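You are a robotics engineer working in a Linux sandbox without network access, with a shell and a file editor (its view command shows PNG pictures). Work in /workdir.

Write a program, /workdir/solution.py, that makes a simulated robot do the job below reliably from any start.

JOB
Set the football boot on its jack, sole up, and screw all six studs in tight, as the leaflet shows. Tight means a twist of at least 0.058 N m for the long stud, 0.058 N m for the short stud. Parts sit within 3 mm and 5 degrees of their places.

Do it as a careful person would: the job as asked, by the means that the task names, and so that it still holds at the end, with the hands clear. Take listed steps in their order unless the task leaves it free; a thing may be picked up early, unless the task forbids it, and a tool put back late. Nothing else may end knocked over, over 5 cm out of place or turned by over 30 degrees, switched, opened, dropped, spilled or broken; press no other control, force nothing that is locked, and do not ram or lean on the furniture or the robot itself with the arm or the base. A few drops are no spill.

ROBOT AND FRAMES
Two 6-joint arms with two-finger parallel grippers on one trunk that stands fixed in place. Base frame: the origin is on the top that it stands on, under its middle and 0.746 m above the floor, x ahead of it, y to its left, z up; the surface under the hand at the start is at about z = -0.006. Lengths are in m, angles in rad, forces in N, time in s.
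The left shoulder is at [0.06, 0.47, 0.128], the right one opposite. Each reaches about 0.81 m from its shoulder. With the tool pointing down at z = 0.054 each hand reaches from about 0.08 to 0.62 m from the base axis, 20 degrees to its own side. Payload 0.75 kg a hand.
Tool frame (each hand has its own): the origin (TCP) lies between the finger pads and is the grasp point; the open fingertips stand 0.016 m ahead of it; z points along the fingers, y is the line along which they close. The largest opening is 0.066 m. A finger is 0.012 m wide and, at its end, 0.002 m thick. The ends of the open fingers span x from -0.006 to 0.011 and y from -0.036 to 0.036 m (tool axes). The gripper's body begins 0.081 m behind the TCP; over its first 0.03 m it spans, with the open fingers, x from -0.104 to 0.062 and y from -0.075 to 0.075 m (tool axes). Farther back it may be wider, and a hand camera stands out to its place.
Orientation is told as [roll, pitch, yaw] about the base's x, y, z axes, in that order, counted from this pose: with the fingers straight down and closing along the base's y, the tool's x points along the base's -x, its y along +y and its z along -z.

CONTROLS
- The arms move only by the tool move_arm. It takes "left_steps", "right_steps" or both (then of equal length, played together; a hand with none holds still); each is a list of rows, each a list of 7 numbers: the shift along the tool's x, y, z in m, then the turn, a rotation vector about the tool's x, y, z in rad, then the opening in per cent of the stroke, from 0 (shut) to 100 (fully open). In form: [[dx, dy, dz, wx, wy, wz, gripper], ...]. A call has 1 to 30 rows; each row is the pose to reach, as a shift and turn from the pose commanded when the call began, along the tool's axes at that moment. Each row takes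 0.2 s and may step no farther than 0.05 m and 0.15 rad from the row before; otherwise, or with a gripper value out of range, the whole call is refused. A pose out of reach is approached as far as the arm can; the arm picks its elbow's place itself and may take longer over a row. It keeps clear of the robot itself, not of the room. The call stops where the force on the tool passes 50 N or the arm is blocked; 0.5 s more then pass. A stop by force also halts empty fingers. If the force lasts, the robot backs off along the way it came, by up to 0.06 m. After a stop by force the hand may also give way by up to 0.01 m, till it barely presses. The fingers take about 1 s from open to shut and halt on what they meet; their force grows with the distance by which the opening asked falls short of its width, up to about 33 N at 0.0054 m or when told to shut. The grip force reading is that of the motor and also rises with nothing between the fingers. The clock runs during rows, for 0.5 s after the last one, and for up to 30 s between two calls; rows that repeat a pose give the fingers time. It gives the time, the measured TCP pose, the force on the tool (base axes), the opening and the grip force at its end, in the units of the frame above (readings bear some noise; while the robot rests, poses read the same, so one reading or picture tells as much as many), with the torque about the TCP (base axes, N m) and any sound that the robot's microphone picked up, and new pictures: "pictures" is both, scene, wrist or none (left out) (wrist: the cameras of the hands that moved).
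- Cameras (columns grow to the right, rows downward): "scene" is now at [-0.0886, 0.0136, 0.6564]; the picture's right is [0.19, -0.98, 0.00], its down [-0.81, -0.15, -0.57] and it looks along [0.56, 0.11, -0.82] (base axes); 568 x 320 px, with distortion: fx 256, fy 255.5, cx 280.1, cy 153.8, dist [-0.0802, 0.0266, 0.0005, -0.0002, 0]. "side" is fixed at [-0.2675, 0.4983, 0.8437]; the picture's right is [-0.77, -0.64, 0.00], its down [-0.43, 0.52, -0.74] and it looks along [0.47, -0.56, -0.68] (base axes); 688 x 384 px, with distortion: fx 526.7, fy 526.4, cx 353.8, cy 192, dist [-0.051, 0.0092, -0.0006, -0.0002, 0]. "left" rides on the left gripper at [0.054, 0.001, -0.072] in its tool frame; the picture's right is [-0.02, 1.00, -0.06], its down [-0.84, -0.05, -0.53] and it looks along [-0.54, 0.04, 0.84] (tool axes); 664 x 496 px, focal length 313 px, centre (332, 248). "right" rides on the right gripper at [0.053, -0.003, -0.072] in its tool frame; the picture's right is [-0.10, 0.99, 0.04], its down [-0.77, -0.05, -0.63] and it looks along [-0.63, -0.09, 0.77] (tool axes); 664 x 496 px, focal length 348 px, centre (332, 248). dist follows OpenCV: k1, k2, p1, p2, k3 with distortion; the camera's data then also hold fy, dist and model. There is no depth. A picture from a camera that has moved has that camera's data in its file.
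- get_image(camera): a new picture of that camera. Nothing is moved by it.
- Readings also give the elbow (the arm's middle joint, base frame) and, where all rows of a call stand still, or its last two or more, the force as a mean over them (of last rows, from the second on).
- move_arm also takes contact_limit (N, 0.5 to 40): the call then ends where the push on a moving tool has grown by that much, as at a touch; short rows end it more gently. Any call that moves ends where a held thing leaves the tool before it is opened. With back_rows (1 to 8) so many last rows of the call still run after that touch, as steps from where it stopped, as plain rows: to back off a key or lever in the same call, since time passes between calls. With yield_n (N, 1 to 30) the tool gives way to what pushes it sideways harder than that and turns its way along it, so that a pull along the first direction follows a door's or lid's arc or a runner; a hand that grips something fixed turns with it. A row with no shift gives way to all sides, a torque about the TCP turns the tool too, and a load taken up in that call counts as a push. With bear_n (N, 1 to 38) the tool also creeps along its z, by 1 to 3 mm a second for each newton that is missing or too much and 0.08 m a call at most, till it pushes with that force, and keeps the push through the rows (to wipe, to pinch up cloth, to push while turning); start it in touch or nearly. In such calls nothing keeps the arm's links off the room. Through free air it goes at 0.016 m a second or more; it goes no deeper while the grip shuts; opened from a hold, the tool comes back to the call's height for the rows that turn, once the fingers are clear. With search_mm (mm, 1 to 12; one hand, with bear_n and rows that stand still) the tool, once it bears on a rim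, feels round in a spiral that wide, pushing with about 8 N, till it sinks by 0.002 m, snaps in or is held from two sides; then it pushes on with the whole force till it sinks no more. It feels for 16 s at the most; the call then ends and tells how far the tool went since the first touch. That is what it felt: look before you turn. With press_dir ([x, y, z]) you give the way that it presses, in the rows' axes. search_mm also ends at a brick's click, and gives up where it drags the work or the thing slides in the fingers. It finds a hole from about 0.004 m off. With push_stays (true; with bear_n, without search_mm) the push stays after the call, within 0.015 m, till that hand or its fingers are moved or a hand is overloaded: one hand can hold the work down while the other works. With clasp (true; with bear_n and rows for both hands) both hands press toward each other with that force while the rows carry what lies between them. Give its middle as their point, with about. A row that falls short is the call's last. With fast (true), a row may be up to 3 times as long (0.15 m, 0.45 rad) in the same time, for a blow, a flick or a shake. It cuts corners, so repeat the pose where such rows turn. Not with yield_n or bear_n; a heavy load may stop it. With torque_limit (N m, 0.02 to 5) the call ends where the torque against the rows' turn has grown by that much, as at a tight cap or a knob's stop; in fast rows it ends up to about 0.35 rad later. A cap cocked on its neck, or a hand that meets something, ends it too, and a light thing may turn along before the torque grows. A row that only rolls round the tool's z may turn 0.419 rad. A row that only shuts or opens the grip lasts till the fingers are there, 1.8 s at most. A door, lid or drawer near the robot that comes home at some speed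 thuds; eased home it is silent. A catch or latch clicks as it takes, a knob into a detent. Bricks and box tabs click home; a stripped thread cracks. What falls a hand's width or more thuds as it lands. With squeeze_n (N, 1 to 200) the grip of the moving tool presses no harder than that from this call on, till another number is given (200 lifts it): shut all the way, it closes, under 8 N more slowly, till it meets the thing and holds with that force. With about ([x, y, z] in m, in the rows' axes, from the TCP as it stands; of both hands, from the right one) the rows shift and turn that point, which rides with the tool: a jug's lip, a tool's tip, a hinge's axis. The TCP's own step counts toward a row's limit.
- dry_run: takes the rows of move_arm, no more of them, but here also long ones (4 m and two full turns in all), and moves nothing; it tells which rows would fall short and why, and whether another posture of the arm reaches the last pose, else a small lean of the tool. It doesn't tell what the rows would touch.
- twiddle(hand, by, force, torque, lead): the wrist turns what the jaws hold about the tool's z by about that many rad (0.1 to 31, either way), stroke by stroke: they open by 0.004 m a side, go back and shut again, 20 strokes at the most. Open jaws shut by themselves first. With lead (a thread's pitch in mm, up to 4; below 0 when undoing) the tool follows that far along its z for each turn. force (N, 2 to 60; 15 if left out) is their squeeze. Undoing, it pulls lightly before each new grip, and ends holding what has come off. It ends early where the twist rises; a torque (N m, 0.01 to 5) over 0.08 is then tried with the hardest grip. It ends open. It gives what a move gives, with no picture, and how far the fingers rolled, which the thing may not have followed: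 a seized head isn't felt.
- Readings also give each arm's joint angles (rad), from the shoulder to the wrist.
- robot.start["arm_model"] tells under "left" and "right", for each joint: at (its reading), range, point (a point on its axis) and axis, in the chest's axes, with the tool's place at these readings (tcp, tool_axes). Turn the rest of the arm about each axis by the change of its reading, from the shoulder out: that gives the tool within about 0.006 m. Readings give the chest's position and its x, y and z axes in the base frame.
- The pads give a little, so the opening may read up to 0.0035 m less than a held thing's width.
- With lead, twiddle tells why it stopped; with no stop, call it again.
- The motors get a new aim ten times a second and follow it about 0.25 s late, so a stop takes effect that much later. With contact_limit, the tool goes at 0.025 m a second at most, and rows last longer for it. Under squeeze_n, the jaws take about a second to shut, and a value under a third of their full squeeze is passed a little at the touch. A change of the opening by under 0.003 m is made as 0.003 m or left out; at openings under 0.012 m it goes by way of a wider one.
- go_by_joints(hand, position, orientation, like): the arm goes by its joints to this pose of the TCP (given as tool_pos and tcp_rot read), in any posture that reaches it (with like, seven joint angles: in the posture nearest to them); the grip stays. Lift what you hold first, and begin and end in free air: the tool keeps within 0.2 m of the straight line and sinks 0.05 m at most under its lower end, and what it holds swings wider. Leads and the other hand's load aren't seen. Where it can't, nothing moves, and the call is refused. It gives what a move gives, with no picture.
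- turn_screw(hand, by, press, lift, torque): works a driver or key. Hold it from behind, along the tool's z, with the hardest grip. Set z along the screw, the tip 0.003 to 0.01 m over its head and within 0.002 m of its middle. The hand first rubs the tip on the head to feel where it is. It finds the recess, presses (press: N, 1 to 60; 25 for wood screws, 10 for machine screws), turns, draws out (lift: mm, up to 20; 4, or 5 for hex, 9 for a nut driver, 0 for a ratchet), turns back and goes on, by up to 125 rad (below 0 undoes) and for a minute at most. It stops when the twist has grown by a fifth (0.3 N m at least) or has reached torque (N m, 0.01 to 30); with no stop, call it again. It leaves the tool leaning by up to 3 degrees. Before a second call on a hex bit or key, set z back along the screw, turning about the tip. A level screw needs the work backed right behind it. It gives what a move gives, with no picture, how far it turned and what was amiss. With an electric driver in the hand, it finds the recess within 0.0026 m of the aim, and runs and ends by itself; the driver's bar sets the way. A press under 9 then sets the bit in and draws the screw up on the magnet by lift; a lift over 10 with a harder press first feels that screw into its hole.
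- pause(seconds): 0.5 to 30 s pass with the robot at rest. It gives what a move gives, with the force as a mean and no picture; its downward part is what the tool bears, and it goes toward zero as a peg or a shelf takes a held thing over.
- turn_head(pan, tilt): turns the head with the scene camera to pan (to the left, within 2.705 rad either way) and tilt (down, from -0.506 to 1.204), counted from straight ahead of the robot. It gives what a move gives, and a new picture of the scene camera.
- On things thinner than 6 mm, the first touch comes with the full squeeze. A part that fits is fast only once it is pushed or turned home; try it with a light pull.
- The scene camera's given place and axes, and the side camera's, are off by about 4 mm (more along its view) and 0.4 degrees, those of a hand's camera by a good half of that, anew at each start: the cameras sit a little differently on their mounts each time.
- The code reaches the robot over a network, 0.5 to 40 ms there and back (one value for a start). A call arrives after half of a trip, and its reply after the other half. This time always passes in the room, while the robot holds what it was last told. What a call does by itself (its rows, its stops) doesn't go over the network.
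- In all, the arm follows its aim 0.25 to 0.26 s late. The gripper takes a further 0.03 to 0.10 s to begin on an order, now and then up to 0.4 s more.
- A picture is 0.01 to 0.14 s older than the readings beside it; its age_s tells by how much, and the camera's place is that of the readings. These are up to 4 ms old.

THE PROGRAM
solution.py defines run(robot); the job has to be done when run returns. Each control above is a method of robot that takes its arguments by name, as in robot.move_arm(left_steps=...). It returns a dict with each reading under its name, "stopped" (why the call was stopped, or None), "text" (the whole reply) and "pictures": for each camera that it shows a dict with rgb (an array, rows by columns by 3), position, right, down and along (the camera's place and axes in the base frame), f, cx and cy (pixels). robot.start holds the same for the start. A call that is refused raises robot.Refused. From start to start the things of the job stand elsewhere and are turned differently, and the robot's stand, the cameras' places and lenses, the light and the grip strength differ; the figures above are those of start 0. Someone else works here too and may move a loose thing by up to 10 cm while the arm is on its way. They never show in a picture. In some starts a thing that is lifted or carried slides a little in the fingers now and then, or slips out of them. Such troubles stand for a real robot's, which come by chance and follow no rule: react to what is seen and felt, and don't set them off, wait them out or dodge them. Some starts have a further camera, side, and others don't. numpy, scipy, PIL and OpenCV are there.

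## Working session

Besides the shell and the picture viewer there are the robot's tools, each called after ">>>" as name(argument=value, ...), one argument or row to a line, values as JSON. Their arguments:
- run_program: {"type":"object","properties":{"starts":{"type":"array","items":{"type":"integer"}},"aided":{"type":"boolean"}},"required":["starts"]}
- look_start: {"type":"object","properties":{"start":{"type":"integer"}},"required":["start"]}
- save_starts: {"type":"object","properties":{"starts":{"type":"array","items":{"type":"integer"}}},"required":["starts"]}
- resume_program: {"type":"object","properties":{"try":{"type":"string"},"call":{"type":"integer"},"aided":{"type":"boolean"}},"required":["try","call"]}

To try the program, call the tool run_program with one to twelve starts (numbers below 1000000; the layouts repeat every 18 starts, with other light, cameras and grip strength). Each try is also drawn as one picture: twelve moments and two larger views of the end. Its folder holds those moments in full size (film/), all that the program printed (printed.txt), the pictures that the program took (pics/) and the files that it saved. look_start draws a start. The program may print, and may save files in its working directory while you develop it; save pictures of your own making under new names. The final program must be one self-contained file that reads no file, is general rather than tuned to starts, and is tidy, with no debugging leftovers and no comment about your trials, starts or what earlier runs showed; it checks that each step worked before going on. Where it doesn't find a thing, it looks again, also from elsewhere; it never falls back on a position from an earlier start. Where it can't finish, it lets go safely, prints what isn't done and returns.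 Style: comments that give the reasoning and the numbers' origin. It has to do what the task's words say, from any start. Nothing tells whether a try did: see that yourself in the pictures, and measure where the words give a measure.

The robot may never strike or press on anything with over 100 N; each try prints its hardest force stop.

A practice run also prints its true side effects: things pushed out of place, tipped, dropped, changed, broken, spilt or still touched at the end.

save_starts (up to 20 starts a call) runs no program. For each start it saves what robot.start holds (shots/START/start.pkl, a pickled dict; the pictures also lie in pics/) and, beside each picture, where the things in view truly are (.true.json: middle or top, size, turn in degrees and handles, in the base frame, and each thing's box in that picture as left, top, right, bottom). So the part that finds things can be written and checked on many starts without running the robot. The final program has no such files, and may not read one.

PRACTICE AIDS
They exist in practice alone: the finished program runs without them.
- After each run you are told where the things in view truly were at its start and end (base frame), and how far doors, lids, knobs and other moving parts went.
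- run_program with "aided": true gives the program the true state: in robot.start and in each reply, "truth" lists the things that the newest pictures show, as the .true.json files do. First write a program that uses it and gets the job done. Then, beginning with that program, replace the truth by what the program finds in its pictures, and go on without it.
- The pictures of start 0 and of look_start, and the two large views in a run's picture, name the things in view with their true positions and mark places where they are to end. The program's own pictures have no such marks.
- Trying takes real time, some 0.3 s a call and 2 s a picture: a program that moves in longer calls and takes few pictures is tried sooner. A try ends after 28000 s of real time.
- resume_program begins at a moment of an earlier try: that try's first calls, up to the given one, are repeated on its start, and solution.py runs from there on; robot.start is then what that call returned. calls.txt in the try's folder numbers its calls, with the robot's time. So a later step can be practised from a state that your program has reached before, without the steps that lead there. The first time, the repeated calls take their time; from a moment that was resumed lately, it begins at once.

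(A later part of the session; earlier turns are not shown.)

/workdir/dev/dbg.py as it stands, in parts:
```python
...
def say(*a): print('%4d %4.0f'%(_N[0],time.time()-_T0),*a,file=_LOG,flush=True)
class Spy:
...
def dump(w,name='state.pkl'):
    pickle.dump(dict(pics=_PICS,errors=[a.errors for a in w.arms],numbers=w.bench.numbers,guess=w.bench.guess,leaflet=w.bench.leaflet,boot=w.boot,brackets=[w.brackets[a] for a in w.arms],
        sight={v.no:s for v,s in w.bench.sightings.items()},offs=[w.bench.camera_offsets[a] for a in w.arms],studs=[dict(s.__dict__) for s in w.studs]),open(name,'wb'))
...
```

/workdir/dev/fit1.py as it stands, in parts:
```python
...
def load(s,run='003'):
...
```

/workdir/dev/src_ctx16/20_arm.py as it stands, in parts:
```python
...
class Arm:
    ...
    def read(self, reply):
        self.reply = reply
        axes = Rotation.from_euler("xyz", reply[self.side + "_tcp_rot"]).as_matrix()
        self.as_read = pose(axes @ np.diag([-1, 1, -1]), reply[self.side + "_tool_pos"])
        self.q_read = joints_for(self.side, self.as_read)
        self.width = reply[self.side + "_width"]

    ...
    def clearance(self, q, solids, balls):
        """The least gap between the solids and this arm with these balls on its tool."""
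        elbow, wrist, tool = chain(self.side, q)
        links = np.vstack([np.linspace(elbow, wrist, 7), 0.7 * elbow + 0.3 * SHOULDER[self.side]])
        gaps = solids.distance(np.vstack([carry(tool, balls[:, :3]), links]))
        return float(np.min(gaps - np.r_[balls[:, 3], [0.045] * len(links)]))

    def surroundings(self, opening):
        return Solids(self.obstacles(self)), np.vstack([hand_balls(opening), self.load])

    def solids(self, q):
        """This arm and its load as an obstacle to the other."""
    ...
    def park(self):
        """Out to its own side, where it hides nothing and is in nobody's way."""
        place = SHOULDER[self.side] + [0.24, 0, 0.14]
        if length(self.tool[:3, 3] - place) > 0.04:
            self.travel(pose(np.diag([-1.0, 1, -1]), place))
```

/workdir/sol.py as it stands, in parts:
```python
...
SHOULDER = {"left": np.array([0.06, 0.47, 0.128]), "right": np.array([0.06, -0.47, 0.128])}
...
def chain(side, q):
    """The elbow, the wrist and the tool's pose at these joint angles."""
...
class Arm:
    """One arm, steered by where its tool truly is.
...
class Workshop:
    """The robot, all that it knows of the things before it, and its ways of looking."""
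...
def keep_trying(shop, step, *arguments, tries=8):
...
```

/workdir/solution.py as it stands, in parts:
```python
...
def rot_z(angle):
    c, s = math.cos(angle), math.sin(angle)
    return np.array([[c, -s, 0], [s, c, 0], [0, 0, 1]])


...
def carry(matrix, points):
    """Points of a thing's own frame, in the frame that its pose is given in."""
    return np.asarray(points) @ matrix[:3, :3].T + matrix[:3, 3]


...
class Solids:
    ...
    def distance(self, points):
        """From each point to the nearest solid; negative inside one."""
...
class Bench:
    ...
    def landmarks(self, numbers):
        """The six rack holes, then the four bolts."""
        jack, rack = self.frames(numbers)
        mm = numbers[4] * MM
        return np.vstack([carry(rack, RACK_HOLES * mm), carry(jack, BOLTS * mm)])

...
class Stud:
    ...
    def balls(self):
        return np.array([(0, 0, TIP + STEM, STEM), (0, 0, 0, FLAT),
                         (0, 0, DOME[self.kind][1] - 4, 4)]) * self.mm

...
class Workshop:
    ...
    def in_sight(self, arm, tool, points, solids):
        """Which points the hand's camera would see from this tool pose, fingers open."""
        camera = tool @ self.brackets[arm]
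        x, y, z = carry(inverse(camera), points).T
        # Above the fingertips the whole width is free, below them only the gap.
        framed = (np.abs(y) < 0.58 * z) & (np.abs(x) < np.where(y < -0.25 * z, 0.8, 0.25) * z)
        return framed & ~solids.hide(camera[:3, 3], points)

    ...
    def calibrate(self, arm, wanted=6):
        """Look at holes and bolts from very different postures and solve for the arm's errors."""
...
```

```bash
cd /workdir && cat src/70_workshop.py; sed -n '/^SHOULDER/,/^class Solids/p' src/10_geometry.py; cat dev/dbg.py; cat build.sh
```

```text
# -------------------------------------------------------------- the workshop

class Workshop:
    """The robot, all that it knows of the things before it, and its ways of looking."""

    def __init__(self, robot):
        self.robot = robot
        self.left, self.right = self.arms = [Arm(robot, side, self.obstacles)
                                             for side in ("left", "right")]
        self.left.other, self.right.other = self.right, self.left
        self.brackets = {arm: View(robot.start["pictures"][arm.side], arm).bracket
                         for arm in self.arms}
        self.bench = Bench(self.arms)
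        self.boot = None        # the boot's pose while it rests somewhere
        self.seated = False     # whether it was last seen sitting on its jack
        self.studs = []         # those that lie or stand at a known place
        self.in_hand = None     # the stud that is being carried
        self.leads = []         # where a stud was last seen before it got away
        self.blanks = []        # where one was looked for in vain
        self.misses = []        # where the fingers tried for one and did not lift it
        self.setbacks = 0       # failed tries at the present step

    def nearest_arm(self, place):
        """The arm to look or work at a place with; the other one makes way."""
        arm = min(self.arms, key=lambda arm: length(place - SHOULDER[arm.side])
                  + 0.3 * length(place - arm.tool[:3, 3]))
        arm.other.park()
        return arm

    def lose(self, stud):
        """This stud is no longer known to be where it was."""
        self.studs.remove(stud)
        self.leads.append(stud.place.copy())

    def furniture(self):
        boot = [] if self.boot is None else boot_solids(self.boot, self.bench.mm)
        return self.bench.solids() + boot

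    def things(self, but=None, boot=True):
        return ((self.furniture() if boot else self.bench.solids())
                + [stud.solid() for stud in self.studs if stud is not but])

    def obstacles(self, arm):
        return self.things() + arm.other.solids(arm.other.q)

    def picture(self, arm):
        return View(self.robot.get_image(camera=arm.side)["pictures"][arm.side], arm)

    def overview(self, pan=0.0, tilt=0.98):
        return View(self.robot.turn_head(pan=pan, tilt=tilt)["pictures"]["scene"])

    def viewpoints(self, arm, target, distances, slant, count=500, toward=-UP):
        """Reachable tool poses, with their joints, from which the camera has the target a
        little beyond its fingertips, looking at most `slant` off the given direction."""
        eye = self.brackets[arm][:3, 3]
        sight = axes_from([0.005, 0, 0.02] - eye, [1, 0, 0])
        middle = axes_from(toward, [1, 0.1, 0.1])
        found = []
        for _ in range(count):
            side, spin = RANDOM.uniform(-math.pi, math.pi, 2)
            looking = middle @ rot_z(side) @ rot_y(slant * RANDOM.uniform() ** 0.7) @ rot_z(spin)
            tool = pose(looking @ sight.T, target - RANDOM.uniform(*distances) * looking[:, 2])
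            tool = tool @ shift(-eye)
            q = joints_for(arm.side, tool)
            if in_range(q):
                found.append((tool, q))
        return found

    def in_sight(self, arm, tool, points, solids):
        """Which points the hand's camera would see from this tool pose, fingers open."""
        camera = tool @ self.brackets[arm]
        x, y, z = carry(inverse(camera), points).T
        # Above the fingertips the whole width is free, below them only the gap.
        framed = (np.abs(y) < 0.58 * z) & (np.abs(x) < np.where(y < -0.25 * z, 0.8, 0.25) * z)
        return framed & ~solids.hide(camera[:3, 3], points)

    def look_at(self, arm, points, distances, slant=0.7, toward=-UP):
        """A picture of these points from a clear viewpoint: near, square on and easy to reach."""
        solids, balls = arm.surroundings(OPEN)
        # The fingers may open only on arrival, so nothing must stand between them either.
        balls = np.vstack([balls, hand_balls(OPEN / 2), hand_balls(0)])
        hiding, target = Solids(self.furniture()), points.mean(0)

        def cost(choice):
            tool, q = choice
            sight = target - carry(tool, self.brackets[arm][:3, 3])
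            return (10 * (1 - self.in_sight(arm, tool, points, hiding).mean()) + 20 * length(sight)
                    + 2 * angle_between(sight, toward) + 0.5 * length(q - arm.q) + awkwardness(q))

        for tool, q in sorted(self.viewpoints(arm, target, distances, slant, 1500, toward), key=cost):
            if arm.clearance(q, solids, balls) > arm.margin:
                arm.travel(tool, OPEN)
                return self.picture(arm)
        raise Trouble(f"the {arm.side} hand has nowhere to look from")

    def calibrate(self, arm, wanted=6):
        """Look at holes and bolts from very different postures and solve for the arm's errors."""
        bench, taken, views = self.bench, [], []
        for _ in range(wanted + 6):
            marks = bench.landmarks(bench.numbers) + MM * UP
            solids, balls = arm.surroundings(OPEN)

            def worth(choice):
                tool, q = choice
                seen = self.in_sight(arm, tool, marks, solids)
                novelty = min((length((q - other) * [2, 2, 1.5, 1, 1, 0.5]) for other in taken),
                              default=-length(q - arm.q))
                return 3 * seen[:6].all() + 0.2 * seen.sum() + novelty - awkwardness(q)

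            choices = [choice for part in (0.15, 0.35, 0.5) for choice in self.viewpoints(
                arm, between(bench.rack, bench.jack, part)[:3, 3], (0.2, 0.4), 0.85)]
            # Till it is calibrated, the hand may be 15 mm and 8 degrees from where it is read.
            tool, q = next((choice for choice in sorted(choices, key=worth, reverse=True)
                            if arm.clearance(choice[1], solids, balls) > arm.margin + 0.015),
                           (None, None))
            if tool is None:
                continue
            arm.travel(tool, OPEN)
            taken.append(q)
            view = self.picture(arm)
            if bench.note_holes(view, 0.2 if len(views) < 2 else 0.08):
                bench.solve()
                holes = bench.sightings[view]
                bench.note_landmarks(view, 12, solids)
                bench.sightings[view] = holes | bench.sightings[view]
                bench.solve()
                views.append(view)
            if len(views) == wanted:
                arm.margin = 0.015
                return views
        raise Trouble(f"the {arm.side} hand's camera does not make out the rack's holes")

    def get_bearings(self):
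        """Find jack, rack and leaflet and calibrate both arms; gives the pictures taken."""
        for arm in self.arms:
            arm.park()
            arm.forget_errors()
        self.bench = Bench(self.arms)
        for pan, tilt in ((0, 0.98), (-0.3, 0.9), (0.3, 1.05)):
            overview = self.overview(pan, tilt)
            if self.bench.find_roughly(overview) and self.bench.find_leaflet(overview):
                break
        if self.bench.numbers is None:
            raise Trouble("jack and rack are not to be seen")
        self.boot = find_boot([overview], self.bench)[0]
        views = []
        for arm in (self.right, self.left):
            arm.other.park()
            views += self.calibrate(arm)
        for reach in (6, 2):
            for view in views:
                self.bench.note_landmarks(view, reach, Solids(self.furniture()))
            miss = self.bench.solve(6)
        # The holes alone would fit as well with the jack in a wrong place.
        bolts = sum(index >= 6 for seen in self.bench.sightings.values() for index in seen)
        if miss > 0.8 or bolts < len(views):
            raise Trouble("the arms' calibration does not agree with the pictures")
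        return views + [overview]


SHOULDER = {"left": np.array([0.06, 0.47, 0.128]), "right": np.array([0.06, -0.47, 0.128])}
UPPER_ARM, CRANK, FOREARM, HAND = 0.3059, 0.196, 0.3, 0.1998
# Inside the true ranges, and off the stretched elbow and wrist, where the arm is ill to steer.
LOWEST = np.array([-2.9, -1.6, 0.5, -2.85, 0.3, -2.85])
HIGHEST = np.array([2.9, 1.15, 3.0, 2.85, 2.08, 2.85])
OPEN = 0.066


def chain(side, q):
    """The elbow, the wrist and the tool's pose at these joint angles."""
    waist = rot_z(q[0])
    elbow = SHOULDER[side] + UPPER_ARM * (waist @ rot_y(q[1] + CRANK))[:, 2]
    forearm = waist @ rot_y(q[1] + q[2])
    wrist = elbow + FOREARM * forearm[:, 2]
    tool = forearm @ rot_z(q[3]) @ rot_y(q[4]) @ rot_z(q[5])
    return elbow, wrist, pose(tool, wrist + HAND * tool[:, 2])


def tool_pose(side, q):
    return chain(side, q)[2]


def joints_for(side, tool):
    """The joint angles for a tool pose, elbow up; out of reach, the elbow comes out straight."""
    wrist = tool[:3, 3] - HAND * tool[:3, 2] - SHOULDER[side]
    cosine = (wrist @ wrist - UPPER_ARM ** 2 - FOREARM ** 2) / (2 * UPPER_ARM * FOREARM)
    bend = math.acos(min(1, max(-1, cosine)))
    lean = (math.atan2(math.hypot(wrist[0], wrist[1]), wrist[2])
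            - math.atan2(FOREARM * math.sin(bend), UPPER_ARM + FOREARM * math.cos(bend)))
    rest = (rot_z(heading(wrist)) @ rot_y(lean + bend)).T @ tool[:3, :3]
    return np.array([heading(wrist), lean - CRANK, bend + CRANK, heading(rest[:, 2]),
                     math.acos(min(1, max(-1, rest[2, 2]))), math.atan2(rest[2, 1], -rest[2, 0])])


def in_range(q):
    return bool(np.all(q >= LOWEST) and np.all(q <= HIGHEST))


def awkwardness(q):
    """0 for an easy posture; grows by 1 for each joint that is at the end of its range."""
    room = np.minimum(q - LOWEST, HIGHEST - q)
    return float(np.sum(np.clip(1 - room / 0.5, 0, None) ** 2) + 0.05 * q[3] ** 2)


# --------------------------------------------------------------- obstacles

def box(frame, low, high, rounding=0.0):
    """A solid between two corners in a frame, its upright edges rounded by this radius."""
    low, high = np.array(low, float), np.array(high, float)
    return frame @ shift((low + high) / 2), (high - low) / 2, rounding


def rod(a, b, radius):
    frame = pose(axes_from(np.subtract(b, a), [0.3, 1, 0.1]), a)
    return box(frame, [-radius, -radius, 0], [radius, radius, length(np.subtract(b, a))], radius)


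class Solids:

# ---- development only
import pickle, time, traceback, sys
np.set_printoptions(precision=2,suppress=True,linewidth=200)
_LOG=open('log.txt','w'); _T0=time.time(); _PICS=[]; _N=[0]; TRUTH=[None]
def say(*a): print('%4d %4.0f'%(_N[0],time.time()-_T0),*a,file=_LOG,flush=True)
class Spy:
    def __init__(s,r): s.r=r; s.start=r.start; s.Refused=r.Refused; TRUTH[0]=r.start.get('truth')
    def __getattr__(s,n):
        def f(**k):
            r=getattr(s.r,n)(**k); _N[0]+=1
            if r.get('truth'): TRUTH[0]=r['truth']
            ex=[l for l in r['text'].split('\n') if not l.startswith(('left_','right_','chest','head','time','truth','taken','pictures','scene','left:','right:','stops so far')) and 'joints allow' not in l]
            if ex and n!='get_image': say('   !',n,[e[:110] for e in ex],*[(h,r[h+'_tool_pos'],r[h+'_joint angles']) for h in ('left','right') if h+'_steps' in k and 'bear_n' not in k])
            return r
        return f
_vi=View.__init__
def _vinit(s,picture,arm=None):
    _vi(s,picture,arm); s.no=len(_PICS); cv2.imwrite('v%03d.png'%s.no,s.rgb[...,::-1])
    _PICS.append(dict(pic={k:v for k,v in picture.items() if k!='rgb'},side=arm and arm.side,reply=arm and {k:v for k,v in arm.reply.items() if k not in('pictures','truth')},errors=arm and arm.errors.copy(),truth=TRUTH[0],call=_N[0],boot=_W[0].__dict__.get('boot') if _W else None,held=arm and arm.held,studs=[dict(x.__dict__) for x in _W[0].__dict__.get('studs',[])] if _W else []))
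View.__init__=_vinit
def near(p,name=''):
    if not TRUTH[0]: return None
    t=min([t for t in TRUTH[0] if name in t['name']] or TRUTH[0],key=lambda t:length(np.array(t['centre'])-p)); return t['name'][:5],t['centre'],t['yaw'],t['tilt']
def dump(w,name='state.pkl'):
    pickle.dump(dict(pics=_PICS,errors=[a.errors for a in w.arms],numbers=w.bench.numbers,guess=w.bench.guess,leaflet=w.bench.leaflet,boot=w.boot,brackets=[w.brackets[a] for a in w.arms],
        sight={v.no:s for v,s in w.bench.sightings.items()},offs=[w.bench.camera_offsets[a] for a in w.arms],studs=[dict(s.__dict__) for s in w.studs]),open(name,'wb'))
import copy,io,shutil,os
class _P(pickle.Pickler):
    def persistent_id(s,o):
        if isinstance(o,Spy): return 'robot'
        if isinstance(o,type) and o.__name__ in globals() and globals()[o.__name__] is o and o.__module__==View.__module__: return 'class '+o.__name__
def save(w,tag=''):
    """checkpoint of the whole Workshop, to resume from this call"""
    keep=w.bench.sightings; w.bench.sightings={}
    with open('cp%d.pkl'%_N[0],'wb') as f: _P(f).dump(w)
    w.bench.sightings=keep; say('checkpoint',_N[0],tag); dump(w)
def restore(robot,run,call):
    spy=Spy(robot)
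    class U(pickle.Unpickler):
        def persistent_load(s,i): return spy if i=='robot' else globals()[i[6:]]
    w=U(open('/workdir/runs/%s/cp%d.pkl'%(run,call),'rb')).load(); _N[0]=call; _W.append(w)
    for a in w.arms:
        old=a.q_read; a.read(robot.start); say('restored',a.side,(a.q_read-old)*1e3)
    return w
def told(a): r=a.reply; s=a.side; return 'w%.1f g%.0f F%s T%s %s'%(a.width*1e3,r[s+'_grip_force'],np.round(r[s+'_wrist_force'],1),np.round(r[s+'_wrist_torque'],2),r['stopped'] or '')
def tboot():
    t=[t for t in TRUTH[0] or [] if 'boot' in t['name']]; return t and (t[0]['centre'],t[0]['yaw'],t[0]['tilt'])
def _fmt(a):
    if isinstance(a,(float,np.floating)): return '%.3f'%a
    if isinstance(a,Stud): return 'est y%d t%d | truth %s'%(np.degrees(heading(a.frame[:3,2] if a.frame[2,2]<.95 else a.frame[:3,0])),np.degrees(math.acos(np.clip(a.frame[2,2],-1,1))),near(a.place))
    if isinstance(a,Arm): return told(a)+' sag'+str(np.round(a.sag*1e3))
    return a
def note(*a):
    say(*map(_fmt,a))
    if _PICS: _PICS[-1].setdefault('note',[]).append([dict(x.__dict__) if isinstance(x,Stud) else x for x in a if not isinstance(x,(Arm,Exception))])
def checkpoint(w,tag): save(w,tag)
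_W=[]; _wi=Workshop.__init__
def _winit(s,r): _W.append(s); _wi(s,r)
Workshop.__init__=_winit
_run=run
def run(robot):
    try: _run(Spy(robot))
    except Exception: say(traceback.format_exc()); print(traceback.format_exc()[-300:])
    dump(_W[0])
#!/bin/bash
cd /workdir; cat src/[0-9]*.py > sol.py; cat sol.py "$@" > solution.py; python3 -m py_compile solution.py
```

```bash
cd /workdir && cat > dev/e73.py <<'EOF'

# only the calibration, with every arm call logged
_send=Arm.send
def _logged(s,commands,**o):
    c0=s.command.copy(); r=_send(s,commands,**o)
    say('send',s.side,len(commands),'from',c0,'first',commands[0],'last',commands[-1],'read',s.q_read,'sag',s.sag,r)
    if r: say('TEXT',[l for l in s.reply['text'].split('\n') if not l.startswith(('left_','chest','head'))])
    return r
Arm.send=_logged
def run(robot):
    shop=Workshop(Spy(robot))
    try: keep_trying(shop, Workshop.get_bearings, tries=3); print('calibrated')
    except Trouble as t: print('trouble',t)
    dump(shop)
EOF
./build.sh dev/dbg.py dev/e73.py; python3 - <<'EOF'
import pickle
s=pickle.load(open('/workdir/shots/345/start.pkl','rb'))
print(s['text'][:900])
for j in s['arm_model']['right']['joints'] if 'joints' in s['arm_model']['right'] else s['arm_model']['right'].items(): print(j)
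EOF
```

```text
time_s: 0.0
left_tool_pos: [0.3965, 0.4711, 0.2987]
left_tcp_rot: [0.0, 0.019, -0.004]
left_wrist_force: [-1.2, -0.5, -1.1]
left_wrist_torque: [0.0, -0.05, 0.0]
left_width: 0.066
left_grip_force: 0.1
left_joint angles: [-0.003, -0.038, 0.0, 1.379, 0.0, 1.82, -0.007]
left_elbow: [0.1079, 0.47, 0.4301]
right_tool_pos: [0.2684, -0.4146, 0.3048]
right_tcp_rot: [-0.007, 0.016, 0.002]
right_wrist_force: [0.0, -0.6, 0.1]
right_wrist_torque: [-0.06, -0.03, -0.03]
right_width: 0.066
right_grip_force: 0.3
right_joint angles: [0.262, -0.428, 0.0, 1.733, -0.002, 1.855, 0.26]
right_elbow: [-0.008, -0.4879, 0.426]
chest position: [-0.0, -0.0, 0.128]
chest axes: [[1.0, 0.0, 0.0], [0.0, 1.0, 0.0], [0.0, 0.0, 1.0]]
head pan, tilt: [-0.019, 1.133]
('at', [0.26197, -0.42813, 0.0, 1.73259, -0.00175, 1.85494, 0.25918])
('range', [[-3.05433, 3.05433], [-1.81514, 1.22173], [0.0, 0.0], [0.03491, 3.10669], [-3.05433, 3.05433], [-1.8326, 2.19911], [-3.05433, 3.05433]])
('point', [[0.06, -0.47, -0.048], [0.06, -0.47, 0.0], [0.06, -0.47, 0.0], [-0.008, -0.4882, 0.2977], [0.1784, -0.4383, 0.3503], [0.2716, -0.4133, 0.3766], [0.2698, -0.4139, 0.2719]])
('axis', [[0.0, 0.0, 1.0], [-0.2589, 0.9659, 0.0], [0.0, 0.0, 0.0], [-0.2589, 0.9659, 0.0], [0.9318, 0.2498, 0.2632], [-0.2585, 0.966, -0.0016], [-0.0167, -0.0062, -0.9998]])
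('slides', [False, False, False, False, False, False, False])
('tcp', [0.2683, -0.4145, 0.1769])
('tool_axes', [[-0.9999, -0.0014, 0.0159], [-0.0015, 1.0, -0.0061], [-0.0159, -0.0062, -0.9999]])
```

>>> run_program(
  starts=[345],
  aided=true,
)

```text
start 345: the program ran to its end; ended at 79 s after 32 calls; force stops 0; side effects: none; picture: runs/100_start345/film.png
truly, at the start (base frame, m): football boot middle [0.241, 0.068, 0.035], turned -172.0 degrees; long stud middle [0.208, -0.017, 0.004], turned 18.0 degrees; long stud middle [0.294, -0.23, 0.004], turned 125.0 degrees; short stud middle [0.348, -0.079, 0.004], turned -94.0 degrees; short stud middle [0.35, -0.211, 0.004], turned -153.0 degrees; short stud middle [0.343, -0.126, 0.004], turned -113.0 degrees; short stud middle [0.125, -0.242, 0.004], turned 139.0 degrees; leaflet middle [0.551, -0.174, 0.129], turned -99.0 degrees
truly, at the end (base frame, m): football boot middle [0.241, 0.068, 0.035], turned -172.0 degrees; long stud middle [0.208, -0.017, 0.004], turned 18.0 degrees; long stud middle [0.294, -0.23, 0.004], turned 125.0 degrees; short stud middle [0.348, -0.079, 0.004], turned -94.0 degrees; short stud middle [0.35, -0.211, 0.004], turned -153.0 degrees; short stud middle [0.343, -0.126, 0.004], turned -113.0 degrees; short stud middle [0.125, -0.242, 0.004], turned 139.0 degrees; leaflet middle [0.551, -0.174, 0.129], turned -99.0 degrees
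calibrated
```

```bash
cd /workdir && cp dev/clean_097.py solution.py; cut -c1-900 runs/099_start345/log.txt
```

```text
cut: runs/099_start345/log.txt: No such file or directory
```

```bash
cd /workdir && cut -c1-420 runs/100_start345/log.txt | head -40; head -14 runs/100_start345/calls.txt
```

```text
   1    1 send left 5 from [ 0.   -0.04  1.38  0.    1.82  0.01] first [ 0.   -0.09  1.43  0.    1.81  0.  ] last [-0.   -0.4   1.83 -0.    1.7  -0.01] read [ 0.   -0.39  1.82  0.    1.7  -0.01] sag [0. 0. 0. 0. 0. 0.] None
   2    2 send right 5 from [ 0.26 -0.43  1.73 -0.    1.85  0.26] first [ 0.23 -0.41  1.75 -0.    1.84  0.23] last [-0.   -0.37  1.83 -0.    1.7  -0.01] read [-0.   -0.38  1.82  0.    1.71  0.01] sag [0. 0. 0. 0. 0. 0.] None
   4    6 send right 11 from [-0.   -0.37  1.83 -0.    1.7  -0.01] first [ 0.02 -0.37  1.84  0.01  1.7  -0.02] last [ 0.48 -0.26  2.05  0.28  1.53 -0.49] read [ 0.48 -0.28  2.05  0.27  1.53 -0.48] sag [ 0.   -0.01  0.    0.   -0.   -0.  ] None
   6    9 send right 16 from [ 0.48 -0.26  2.05  0.28  1.53 -0.49] first [ 0.52 -0.29  2.06  0.25  1.54 -0.46] last [ 2.25 -0.56  2.35 -0.65  1.78  0.5 ] read [ 2.24 -0.55  2.35 -0.65  1.78  0.5 ] sag [ 0.    0.    0.    0.   -0.01 -0.  ] None
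   9   18 send right 54 from [ 2.25 -0.56  2.35 -0.65  1.78  0.5 ] first [ 2.23 -0.57  2.33 -0.64  1.77  0.51] last [-0.91 -0.51  2.4   0.8   1.77  2.15] read [-0.91 -0.51  2.4   0.81  1.77  2.15] sag [ 0.    0.   -0.    0.01 -0.   -0.  ] None
  11   22 send right 25 from [-0.91 -0.51  2.4   0.8   1.77  2.15] first [-0.88 -0.5   2.37  0.79  1.77  2.16] last [ 1.44  0.32  1.14 -0.15  1.9   2.34] read [ 1.44  0.33  1.15 -0.16  1.9   2.34] sag [ 0.   -0.   -0.   -0.01 -0.01  0.  ] None
  13   25 send right 12 from [ 1.44  0.32  1.14 -0.15  1.9   2.34] first [ 1.42  0.26  1.19 -0.14  1.87  2.34] last [ 1.11 -1.01  2.4   0.08  1.    2.41] read [ 1.13 -1.01  2.4   0.06  1.    2.43] sag [-0.   -0.01 -0.01  0.01  0.   -0.  ] None
  15   29 send right 29 from [ 1.11 -1.01  2.4   0.08  1.    2.41] first [ 1.12 -0.99  2.38  0.07  1.01  2.38] last [ 1.37 -0.15  1.85 -0.34  1.7  -0.11] read [ 1.37 -0.15  1.86 -0.34  1.7  -0.1 ] sag [-0.01  0.   -0.    0.02  0.   -0.02] None
  17   32 send right 16 from [ 1.37 -0.15  1.85 -0.34  1.7  -0.11] first [ 1.33 -0.18  1.85 -0.32  1.7  -0.09] last [-0.01 -0.41  1.81  0.    1.71  0.03] read [-0.   -0.4   1.82  0.    1.71  0.02] sag [-0.   -0.01 -0.01  0.01  0.   -0.01] None
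  18   34 send left 19 from [-0.   -0.4   1.83 -0.    1.7  -0.01] first [-0.02 -0.36  1.8  -0.01  1.7   0.02] last [-1.09  0.44  1.06 -0.25  1.41  0.64] read [-1.09  0.45  1.06 -0.22  1.42  0.62] sag [-0.    0.    0.    0.   -0.    0.01] None
  20   39 send left 26 from [-1.09  0.44  1.06 -0.25  1.41  0.64] first [-1.09  0.42  1.09 -0.2   1.39  0.63] last [-1.44 -0.09  2.22  2.18  0.35  0.57] read [-1.43 -0.07  2.22  2.18  0.35  0.58] sag [ 0.01 -0.01  0.   -0.02 -0.01  0.01] None
  21   40 send left 2 from [-1.44 -0.09  2.22  2.18  0.35  0.57] first [-1.44 -0.06  2.19  2.19  0.35  0.57] last [-1.44 -0.06  2.19  2.19  0.35  0.57] read [-1.44 -0.06  2.21  2.18  0.36  0.59] sag [-0.   -0.01 -0.01 -0.01 -0.01 -0.  ] None
  24   47 send left 51 from [-1.44 -0.06  2.19  2.19  0.35  0.57] first [-1.43 -0.06  2.19  2.15  0.35  0.56] last [-0.89  0.06  2.11 -1.7   0.77 -0.63] read [-0.89  0.05  2.11 -1.67  0.75 -0.62] sag [ 0.   -0.01 -0.01  0.   -0.01 -0.01] None
  26   50 send left 10 from [-0.89  0.06  2.11 -1.7   0.77 -0.63] first [-0.91  0.06  2.08 -1.64  0.75 -0.67] last [-1.45  0.26  1.46  0.02  0.64 -2.13] read [-1.45  0.27  1.47  0.03  0.64 -2.13] sag [ 0.   -0.01 -0.01 -0.02  0.01 -0.  ] None
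  28   53 send left 12 from [-1.45  0.26  1.46  0.02  0.64 -2.13] first [-1.42  0.27  1.46 -0.03  0.66 -2.08] last [-0.77  0.61  1.39 -1.36  1.18 -1.11] read [-0.77  0.6   1.4  -1.34  1.17 -1.12] sag [ 0.   -0.02 -0.01 -0.02 -0.    0.01] None
  30   55 send left 9 from [-0.77  0.61  1.39 -1.36  1.18 -1.11] first [-0.8   0.6   1.36 -1.32  1.19 -1.17] last [-1.21  0.61  0.61 -0.31  1.31 -2.36] read [-1.22  0.62  0.61 -0.29  1.32 -2.37] sag [ 0.   -0.01 -0.   -0.02  0.01  0.01] None
  31   56 send left 2 from [-1.21  0.61  0.61 -0.31  1.31 -2.36] first [-1.2   0.58  0.63 -0.32  1.3  -2.35] last [-1.2   0.58  0.63 -0.32  1.3  -2.35] read [-1.21  0.62  0.62 -0.3   1.31 -2.36] sag [ 0.01 -0.02  0.   -0.02 -0.    0.01] None
1 1.6 s move_arm
2 3.1 s move_arm
3 4.3 s turn_head
4 8.2 s move_arm
5 8.3 s get_image
6 12.4 s move_arm
7 12.5 s get_image
8 19.6 s move_arm
9 24.9 s move_arm
10 25.0 s get_image
11 31.0 s move_arm
12 31.0 s get_image
13 34.4 s move_arm
14 34.5 s get_image
```

```bash
cd /workdir && cat > dev/e74.py <<'EOF'

def run(robot):
    a=Arm(robot,'right',None)
    print([l for l in robot.start['text'].split('\n') if not l.startswith(('left_','chest','head'))])
    print(a.q_read, 'wrist', chain('right',a.q_read)[1]-SHOULDER['right'])
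EOF
./build.sh dev/dbg.py dev/e74.py
```

```text
(no output)
```

>>> resume_program(
  try="098_start345",
  call=7,
)

```text
start 345: the program ran to its end; ended at 17 s after 0 calls; force stops 0; side effects: none; picture: runs/101_start345/film.png
truly, at the start (base frame, m): football boot middle [0.241, 0.068, 0.035], turned -172.0 degrees; long stud middle [0.208, -0.017, 0.004], turned 18.0 degrees; long stud middle [0.294, -0.23, 0.004], turned 125.0 degrees; short stud middle [0.348, -0.079, 0.004], turned -94.0 degrees; short stud middle [0.35, -0.211, 0.004], turned -153.0 degrees; short stud middle [0.343, -0.126, 0.004], turned -113.0 degrees; short stud middle [0.125, -0.242, 0.004], turned 139.0 degrees; leaflet middle [0.551, -0.174, 0.129], turned -99.0 degrees
truly, at the end (base frame, m): football boot middle [0.241, 0.068, 0.035], turned -172.0 degrees; long stud middle [0.208, -0.017, 0.004], turned 18.0 degrees; long stud middle [0.294, -0.23, 0.004], turned 125.0 degrees; short stud middle [0.348, -0.079, 0.004], turned -94.0 degrees; short stud middle [0.35, -0.211, 0.004], turned -153.0 degrees; short stud middle [0.343, -0.126, 0.004], turned -113.0 degrees; short stud middle [0.125, -0.242, 0.004], turned 139.0 degrees
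['time_s: 16.9', 'right_tool_pos: [0.1175, -0.3167, 0.2197]', 'right_tcp_rot: [0.464, 0.695, -1.592]', 'right_wrist_force: [0.6, 2.7, 3.6]', 'right_wrist_torque: [0.03, 0.14, 0.06]', 'right_width: 0.066', 'right_grip_force: 0.1', 'right_joint angles: [2.271, -1.119, 0.0, 2.541, -0.796, 1.536, -2.3]', 'right_elbow: [0.2171, -0.6569, 0.3128]', "right joints allow a turn about the tool's z of: [5.236, -0.698]"]
[ 2.27 -1.12  2.54 -0.8   1.54 -2.3 ] wrist [-0.03  0.04  0.23]
```

>>> resume_program(
  try="098_start345",
  call=9,
)

```text
start 345: the program ran to its end; ended at 21 s after 0 calls; force stops 0; side effects: none; picture: runs/102_start345/film.png
truly, at the start (base frame, m): football boot middle [0.241, 0.068, 0.035], turned -172.0 degrees; long stud middle [0.208, -0.017, 0.004], turned 18.0 degrees; long stud middle [0.294, -0.23, 0.004], turned 125.0 degrees; short stud middle [0.348, -0.079, 0.004], turned -94.0 degrees; short stud middle [0.35, -0.211, 0.004], turned -153.0 degrees; short stud middle [0.343, -0.126, 0.004], turned -113.0 degrees; short stud middle [0.125, -0.242, 0.004], turned 139.0 degrees; leaflet middle [0.551, -0.174, 0.129], turned -99.0 degrees
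truly, at the end (base frame, m): football boot middle [0.241, 0.068, 0.035], turned -172.0 degrees; long stud middle [0.208, -0.017, 0.004], turned 18.0 degrees; long stud middle [0.294, -0.23, 0.004], turned 125.0 degrees; short stud middle [0.348, -0.079, 0.004], turned -94.0 degrees; short stud middle [0.35, -0.211, 0.004], turned -153.0 degrees; short stud middle [0.343, -0.126, 0.004], turned -113.0 degrees; short stud middle [0.125, -0.242, 0.004], turned 139.0 degrees
['time_s: 21.3', 'right_tool_pos: [0.157, -0.3935, 0.2294]', 'right_tcp_rot: [-0.394, 0.555, -3.136]', 'right_wrist_force: [0.6, -3.5, -6.1]', 'right_wrist_torque: [-0.16, -0.07, 0.0]', 'right_width: 0.066', 'right_grip_force: 0.1', 'right_joint angles: [1.613, -1.311, 0.0, 2.459, -0.525, 1.559, -1.761]', 'right_elbow: [0.0711, -0.7439, 0.2628]', 'right hand out of reach, approached as far as the arm can: row 15 (row 15: joint 6 at its end (1 is at the shoulder); short by 0.002 m and 0.122 rad)', "right joints allow a turn about the tool's z of: [6.283, -1.047]"]
[-1.29 -1.3   2.46  0.74  2.13  2.1 ] wrist [ 0.   -0.    0.26]
```

>>> resume_program(
  try="098_start345",
  call=10,
)

```text
start 345: the program ran to its end; ended at 24 s after 0 calls; force stops 0; side effects: none; picture: runs/103_start345/film.png
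truly, at the start (base frame, m): football boot middle [0.241, 0.068, 0.035], turned -172.0 degrees; long stud middle [0.208, -0.017, 0.004], turned 18.0 degrees; long stud middle [0.294, -0.23, 0.004], turned 125.0 degrees; short stud middle [0.348, -0.079, 0.004], turned -94.0 degrees; short stud middle [0.35, -0.211, 0.004], turned -153.0 degrees; short stud middle [0.343, -0.126, 0.004], turned -113.0 degrees; short stud middle [0.125, -0.242, 0.004], turned 139.0 degrees; leaflet middle [0.551, -0.174, 0.129], turned -99.0 degrees
truly, at the end (base frame, m): football boot middle [0.241, 0.068, 0.035], turned -172.0 degrees; long stud middle [0.208, -0.017, 0.004], turned 18.0 degrees; long stud middle [0.294, -0.23, 0.004], turned 125.0 degrees; short stud middle [0.348, -0.079, 0.004], turned -94.0 degrees; short stud middle [0.35, -0.211, 0.004], turned -153.0 degrees; short stud middle [0.343, -0.126, 0.004], turned -113.0 degrees; short stud middle [0.125, -0.242, 0.004], turned 139.0 degrees
['time_s: 24.4', 'right_tool_pos: [0.1579, -0.4649, 0.2645]', 'right_tcp_rot: [0.108, 0.405, -1.69]', 'right_wrist_force: [-2.3, 2.1, -3.3]', 'right_wrist_torque: [0.15, 0.06, -0.12]', 'right_width: 0.066', 'right_grip_force: 0.1', 'right_joint angles: [2.334, -1.466, 0.0, 2.173, -0.476, 2.197, -2.567]', 'right_elbow: [0.2621, -0.6809, 0.2188]', 'right hand out of reach, approached as far as the arm can: row 13 (row 13: joint 5 at its end (1 is at the shoulder); short by 0.004 m and 0.035 rad)', "right joints allow a turn about the tool's z of: [5.585, -0.349]"]
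[-0.81 -0.87  2.17  0.42  1.99  1.05] wrist [ 0.07 -0.07  0.32]
```

>>> resume_program(
  try="098_start345",
  call=12,
)

```text
start 345: the program ran to its end; ended at 26 s after 0 calls; force stops 0; side effects: none; picture: runs/104_start345/film.png
truly, at the start (base frame, m): football boot middle [0.241, 0.068, 0.035], turned -172.0 degrees; long stud middle [0.208, -0.017, 0.004], turned 18.0 degrees; long stud middle [0.294, -0.23, 0.004], turned 125.0 degrees; short stud middle [0.348, -0.079, 0.004], turned -94.0 degrees; short stud middle [0.35, -0.211, 0.004], turned -153.0 degrees; short stud middle [0.343, -0.126, 0.004], turned -113.0 degrees; short stud middle [0.125, -0.242, 0.004], turned 139.0 degrees; leaflet middle [0.551, -0.174, 0.129], turned -99.0 degrees
truly, at the end (base frame, m): football boot middle [0.241, 0.068, 0.035], turned -172.0 degrees; long stud middle [0.208, -0.017, 0.004], turned 18.0 degrees; long stud middle [0.294, -0.23, 0.004], turned 125.0 degrees; short stud middle [0.348, -0.079, 0.004], turned -94.0 degrees; short stud middle [0.35, -0.211, 0.004], turned -153.0 degrees; short stud middle [0.343, -0.126, 0.004], turned -113.0 degrees; short stud middle [0.125, -0.242, 0.004], turned 139.0 degrees
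['time_s: 25.9', 'right_tool_pos: [0.157, -0.4671, 0.265]', 'right_tcp_rot: [0.113, 0.403, -1.655]', 'right_wrist_force: [-2.0, 2.5, -3.3]', 'right_wrist_torque: [0.16, 0.06, -0.12]', 'right_width: 0.066', 'right_grip_force: 0.1', 'right_joint angles: [2.318, -1.47, 0.0, 2.168, -0.468, 2.196, -2.611]', 'right_elbow: [0.2591, -0.6839, 0.2178]', 'right hand out of reach, approached as far as the arm can: row 1 (row 1: joint 5 at its end (1 is at the shoulder); short by 0.004 m and 0.035 rad)', "right joints allow a turn about the tool's z of: [5.585, -0.349]"]
[-0.82 -0.86  2.17  0.41  2.    1.  ] wrist [ 0.07 -0.07  0.32]
```

```bash
cd /workdir && cp dev/clean_097.py solution.py
```

```text
(no output)
```

```bash
cd /workdir && rm -rf dev/src_ctx17 && cp -r src dev/src_ctx17 && grep -n "clearance(" src/*.py | cut -c1-170; grep -n "in_range(" src/*.py | cut -c1-150; cat dev/off.py | head -60; grep -n "def solids" -A22 src/40_bench.py
```

```text
src/20_arm.py:174:                self.clearance(q, solids, balls) > 0 for q in joints):
src/20_arm.py:178:    def clearance(self, q, solids, balls):
src/20_arm.py:205:        ends = [(q, self.clearance(q, solids, balls) - MM) for q in (start, goal)]
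src/20_arm.py:210:            gap = self.clearance(q, solids, balls)
src/20_arm.py:267:        gaps = np.array([self.clearance(q, solids, balls) for q in fine[2::4]])
src/70_workshop.py:91:            if arm.clearance(q, solids, balls) > arm.margin:
src/70_workshop.py:114:                            if arm.clearance(choice[1], solids, balls) > arm.margin + 0.015),
src/10_geometry.py:148:def in_range(q):
src/20_arm.py:173:        if all(in_range(q) for q in joints) and all(
src/70_workshop.py:65:            if in_range(q):
# offline: rebuild a Workshop and its views from a run directory
import sys,pickle,os; sys.path.insert(0,'/workdir')
from sol import *
import sol
np.set_printoptions(precision=2,suppress=True,linewidth=200)
class FakeRobot:
    def __init__(s,start): s.start=start
def load(run,name='state.pkl'):
    d='/workdir/runs/'+run; S=pickle.load(open(d+'/'+name,'rb'))
    w=Workshop(FakeRobot(pickle.load(open('/workdir/shots/0/start.pkl','rb'))))
    for a,e,b,o in zip(w.arms,S['errors'],S['brackets'],S['offs']): a.errors=e; w.brackets[a]=b; w.bench.camera_offsets[a]=o
    w.bench.numbers,w.bench.guess,w.bench.leaflet,w.boot=S['numbers'],S['guess'],S['leaflet'],S['boot']
    V=[]
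    for k,p in enumerate(S['pics']):
        arm=p['side'] and getattr(w,p['side'])
        if arm: arm.read(p['reply'])
        f=d+'/v%03d.png'%k
        v=View(dict(p['pic'],rgb=cv2.imread(f)[...,::-1]),arm); v.no=k; v.truth=p['truth']; v.call=p['call']; v.note=p.get('note') or []; v.boot=p.get('boot'); v.held=p.get('held'); v.studs=p.get('studs'); V.append(v)
    w.bench.sightings={V[k]:s for k,s in S['sight'].items() if k<len(V)}
    return w,V,S
def ortho(v,o,ex,ey,xr,yr,s=4,grid=10,gamma=0.65):
    xs=np.arange(xr[0],xr[1],1/s); ys=np.arange(yr[1],yr[0],-1/s); gx,gy=np.meshgrid(xs,ys)
    P=np.asarray(o)+gx[...,None]*np.asarray(ex)/1e3+gy[...,None]*np.asarray(ey)/1e3; uv=v.project(P).astype(np.float32)-.5
    im=cv2.remap(v.rgb[...,::-1].copy(),uv[...,0],uv[...,1],cv2.INTER_CUBIC); im=(255*(im/255.)**gamma).astype(np.uint8)
    for x in range(int(np.ceil(xr[0]/grid))*grid,xr[1],grid):
        for y in range(int(np.ceil(yr[0]/grid))*grid,yr[1],grid): cv2.drawMarker(im,(int((x-xr[0])*s),int((yr[1]-y)*s)),(0,255,255) if x and y else (0,0,255),0,3)
        if x%(2*grid)==0: cv2.putText(im,str(x),(int((x-xr[0])*s)-8,10),0,0.35,(255,255,255))
    for y in range(int(np.ceil(yr[0]/grid))*grid,yr[1],grid): cv2.putText(im,str(y),(0,int((yr[1]-y)*s)+3),0,0.35,(255,255,255))
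    return im
def tile(ims,cols,out='/workdir/dev/v.png'):
    if os.path.exists(out): os.remove(out)
    h=max(i.shape[0] for i in ims); w=max(i.shape[1] for i in ims); M=np.zeros(((len(ims)+cols-1)//cols*h,cols*w,3),np.uint8)
    for k,i in enumerate(ims): M[k//cols*h:k//cols*h+i.shape[0],k%cols*w:k%cols*w+i.shape[1]]=i
    cv2.imwrite(out,M)
def crop(v,p,half=None,size=240,pts=(),label='',gamma=0.7):
    c=v.project(p); half=half or max(12,0.02*v.pixels_per_m(p)); s=size/2/half
    g=(np.arange(size)+.5)/s-half; uv=(np.stack(np.meshgrid(g,g),-1)+c-.5).astype(np.float32)
    im=cv2.remap(v.rgb[...,::-1].copy(),uv,None,cv2.INTER_CUBIC); im=(255*(im/255.)**gamma).astype(np.uint8)
    for P,col in zip(pts,((255,0,255),(0,255,255),(255,255,0))):
        for u in (v.project(P).reshape(-1,2)-c+half)*s:
            if np.abs(u).max()<5000: cv2.circle(im,(int(u[0]),int(u[1])),0 if len(P)>30 else 2,col,-1)
    cv2.putText(im,'%s %s'%(v.no,label),(2,11),0,0.4,(0,255,255)); return im
def note(*a): pass
sol.note=note
if os.path.exists('/workdir/dev/v.png'): os.remove('/workdir/dev/v.png')
def cp(run,call):
    class U(pickle.Unpickler):
        def persistent_load(s,i): return None if i=='robot' else getattr(sol,i[6:])
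    return U(open('/workdir/runs/%s/cp%d.pkl'%(run,call),'rb')).load()
def put(arm,tool):
    q=joints_for(arm.side,tool); arm.q_read=q-Arm.joint_error(q-arm.errors[:6],arm.errors)
def studs_of(S): 
    out=[]
    for d in S:
        s=Stud(d['kind'],d['frame'],d['mm']); s.__dict__.update(d); out.append(s)
    return out
120:    def solids(self):
121-        base = np.eye(4)
122-        # The trunk with its leaning mast, and the arms' feet.
123-        solids = [box(base, [-0.06, -0.06, 0], [0.06, 0.06, 0.1], 0.06),
124-                  rod([0, 0, 0.05], [-0.15, 0, 0.45], 0.04)]
125-        for shoulder in SHOULDER.values():
126-            solids += [box(shift(shoulder), [-0.22, -0.115, -0.14], [0.125, 0.115, -0.105]),
127-                       box(shift(shoulder), [-0.09, -0.09, -0.14], [0.09, 0.09, 0.04], 0.09)]
128-        if self.numbers is None:
129-            return solids + [box(base, [-1, -1, -1], [1, 1, 0.02]),
130-                             box(base, [0.05, -0.35, 0], [0.8, 0.4, 0.12])]
131-        solids.append(box(base, [-1, -1, -1], [1, 1, self.table]))
132-        if self.leaflet is not None:
133-            solids += self.sheet()
134-        jack, mm = self.jack, self.mm
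135-        parts = [(jack, (-PLATE[0], -PLATE[1], -9), PLATE, 14),
136-                 (self.rack, (-RACK[0], -RACK[1], -9), RACK, 6),
137-                 (jack, (50, -17, 0), (63, 6, 64), 0),          # the cradle's post,
138-                 (jack, (50, -50, 62), (63, 40, 71), 0),        # its bar
139-                 (jack, (50, -50, 62), (63, -43, 101), 0),      # and its cheeks
140-                 (jack, (50, 33, 62), (63, 40, 101), 0)]
141-        cone = jack @ shift(PIN * [1, 1, 0] * mm)
142-        parts += [(cone, (-radius, -radius, 0), (radius, radius, top), radius)
```

```bash
cd /workdir && cat dev/src_ctx17/[0-9]*.py > dev/sol_old.py && python3 - <<'EOF'
p='/workdir/src/20_arm.py'; s=open(p).read()
old='''        gaps = solids.distance(np.vstack([carry(tool, balls[:, :3]), links]))
        return float(np.min(gaps - np.r_[balls[:, 3], [0.045] * len(links)]))
'''
new='''        gaps = solids.distance(np.vstack([carry(tool, balls[:, :3]), links]))
        # With the wrist over the waist's axis, a pose leaves the waist's angle open and rows
        # cannot steer it; 0.05 m ahead of the axis, a millimetre is down to 0.02 rad.
        ahead = (wrist - SHOULDER[self.side]) @ rot_z(q[0])[:, 0] - 0.05
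        return float(np.min(gaps - np.r_[balls[:, 3], [0.045] * len(links)], initial=ahead))
'''
assert old in s; open(p,'w').write(s.replace(old,new))
EOF
./build.sh; cp dev/clean_097.py solution.py
cat > dev/t110.py <<'EOF'
# calibration's postures and routes, without pictures: how near does the wrist get to the waist's axis?
import sys,glob,importlib,pickle,os,time
sys.path[:0]=['/workdir','/workdir/dev']
import numpy as np, math
sol=importlib.import_module(sys.argv[1]); sol.note=lambda *a:None
class Fake:
    def __init__(s,start): s.start=start
runs={}
for f in sorted(glob.glob('/workdir/runs/0[5-8]*_start*/state.pkl')):
    k=int(f.split('start')[1].split('/')[0])%18
    try: S=pickle.load(open(f,'rb'))
    except Exception: continue
    if S['numbers'] is not None and S['leaflet'] is not None: runs[k]={n:S[n] for n in ('numbers','guess','leaflet','brackets')}
part=int(sys.argv[2])
for k in sorted(runs)[part::2]:
    S=runs[k]; mins=[]; fails=0; seen=[]
    for rep in range(int(sys.argv[3])):
        w=sol.Workshop(Fake(pickle.load(open('/workdir/shots/0/start.pkl','rb'))))
        for a,b in zip(w.arms,S['brackets']): w.brackets[a]=b
        w.bench.numbers,w.bench.guess,w.bench.leaflet=S['numbers'],S['guess'],S['leaflet']
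        low=[1]
        def follow(s,path,**o):
            for q in path: low.append(sol.UPPER_ARM*math.sin(q[1]+sol.CRANK)+sol.FOREARM*math.sin(q[1]+q[2]))
            s.q_read=np.array(path[-1])
        sol.Arm.follow=follow
        class V: pass
        def picture(arm):
            seen.append(w.in_sight(arm,arm.tool,w.bench.landmarks(w.bench.numbers)+.001*sol.UP,arm.surroundings(sol.OPEN)[0]).sum()); return V()
        w.picture=picture
        def holes(v,r): w.bench.sightings[v]={}; return True
        w.bench.note_holes=holes; w.bench.solve=lambda *a:0; w.bench.note_landmarks=lambda *a:0
        try:
            for a in w.arms: a.park()
            for a in (w.right,w.left): a.other.park(); w.calibrate(a)
            w.left.park()
        except sol.Trouble as t: fails+=1
        mins.append(round(min(low)*1e3))
    print(sys.argv[1],k,sorted(mins),'fails',fails,'marks seen %.1f'%np.mean(seen),flush=True)
EOF
nproc; for m in sol_old sol; do for p in 0 1; do OMP_NUM_THREADS=1 timeout 560 python3 dev/t110.py $m $p 4 > dev/o_$m$p.txt 2>&1 & done; done; wait; cat dev/o_sol_old?.txt | sort -k2 -n; cat dev/o_sol?.txt | sort -k2 -n
```

```text
2
sol_old 0 [103, 145, 163, 164] fails 0 marks seen 8.9
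sol_old 1 [119, 135, 165, 192] fails 0 marks seen 9.1
sol_old 2 [82, 102, 102, 156] fails 0 marks seen 9.1
sol_old 3 [27, 33, 92, 145] fails 0 marks seen 9.4
sol_old 4 [76, 115, 128, 132] fails 0 marks seen 9.0
sol_old 5 [112, 123, 127, 191] fails 0 marks seen 8.9
sol_old 6 [150, 152, 156, 200] fails 0 marks seen 9.1
sol_old 7 [149, 189, 204, 213] fails 0 marks seen 9.1
sol_old 8 [81, 103, 106, 136] fails 0 marks seen 9.2
sol_old 9 [94, 104, 132, 182] fails 0 marks seen 9.0
sol_old 10 [119, 120, 137, 189] fails 0 marks seen 8.8
sol_old 11 [99, 104, 116, 133] fails 0 marks seen 9.3
sol_old 12 [76, 88, 100, 102] fails 0 marks seen 8.7
sol_old 13 [41, 48, 49, 129] fails 0 marks seen 9.2
sol_old 14 [85, 86, 102, 104] fails 0 marks seen 9.2
sol_old 15 [85, 152, 161, 171] fails 0 marks seen 9.2
sol_old 16 [151, 160, 174, 198] fails 0 marks seen 9.2
sol_old 17 [102, 121, 156, 201] fails 0 marks seen 9.2
sol 0 [103, 145, 163, 164] fails 0 marks seen 8.9
sol 1 [119, 135, 165, 192] fails 0 marks seen 9.1
sol 2 [102, 108, 156, 174] fails 0 marks seen 9.1
sol 3 [103, 104, 125, 145] fails 0 marks seen 9.4
sol 4 [105, 110, 115, 128] fails 0 marks seen 9.0
sol 5 [127, 140, 159, 184] fails 0 marks seen 9.0
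sol 6 [150, 152, 156, 200] fails 0 marks seen 9.1
sol 7 [124, 124, 156, 240] fails 0 marks seen 9.2
sol 8 [101, 103, 106, 136] fails 0 marks seen 9.2
sol 9 [118, 138, 138, 152] fails 0 marks seen 9.1
sol 10 [119, 120, 137, 189] fails 0 marks seen 8.8
sol 11 [113, 119, 173, 181] fails 0 marks seen 9.2
sol 12 [100, 102, 136, 158] fails 0 marks seen 8.7
sol 13 [107, 109, 123, 130] fails 0 marks seen 9.1
sol 14 [121, 122, 155, 203] fails 0 marks seen 9.2
sol 15 [97, 101, 131, 139] fails 0 marks seen 9.3
sol 16 [151, 160, 174, 198] fails 0 marks seen 9.1
sol 17 [106, 128, 148, 164] fails 0 marks seen 9.2
```

```bash
cd /workdir && python3 dev/final.py && cp solution.py dev/clean_105.py && diff dev/clean_097.py solution.py; df -h /workdir | tail -1
```

```text
lines 2780 longest 109 False []
448c448,451
<         return float(np.min(gaps - np.r_[balls[:, 3], [0.045] * len(links)]))
---
>         # With the wrist over the waist's axis, a pose leaves the waist's angle open and rows
>         # cannot steer it; 0.05 m ahead of the axis, a millimetre is down to 0.02 rad.
>         ahead = (wrist - SHOULDER[self.side]) @ rot_z(q[0])[:, 0] - 0.05
>         return float(np.min(gaps - np.r_[balls[:, 3], [0.045] * len(links)], initial=ahead))
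/dev/vda        252G   15G   67G  18% /
```

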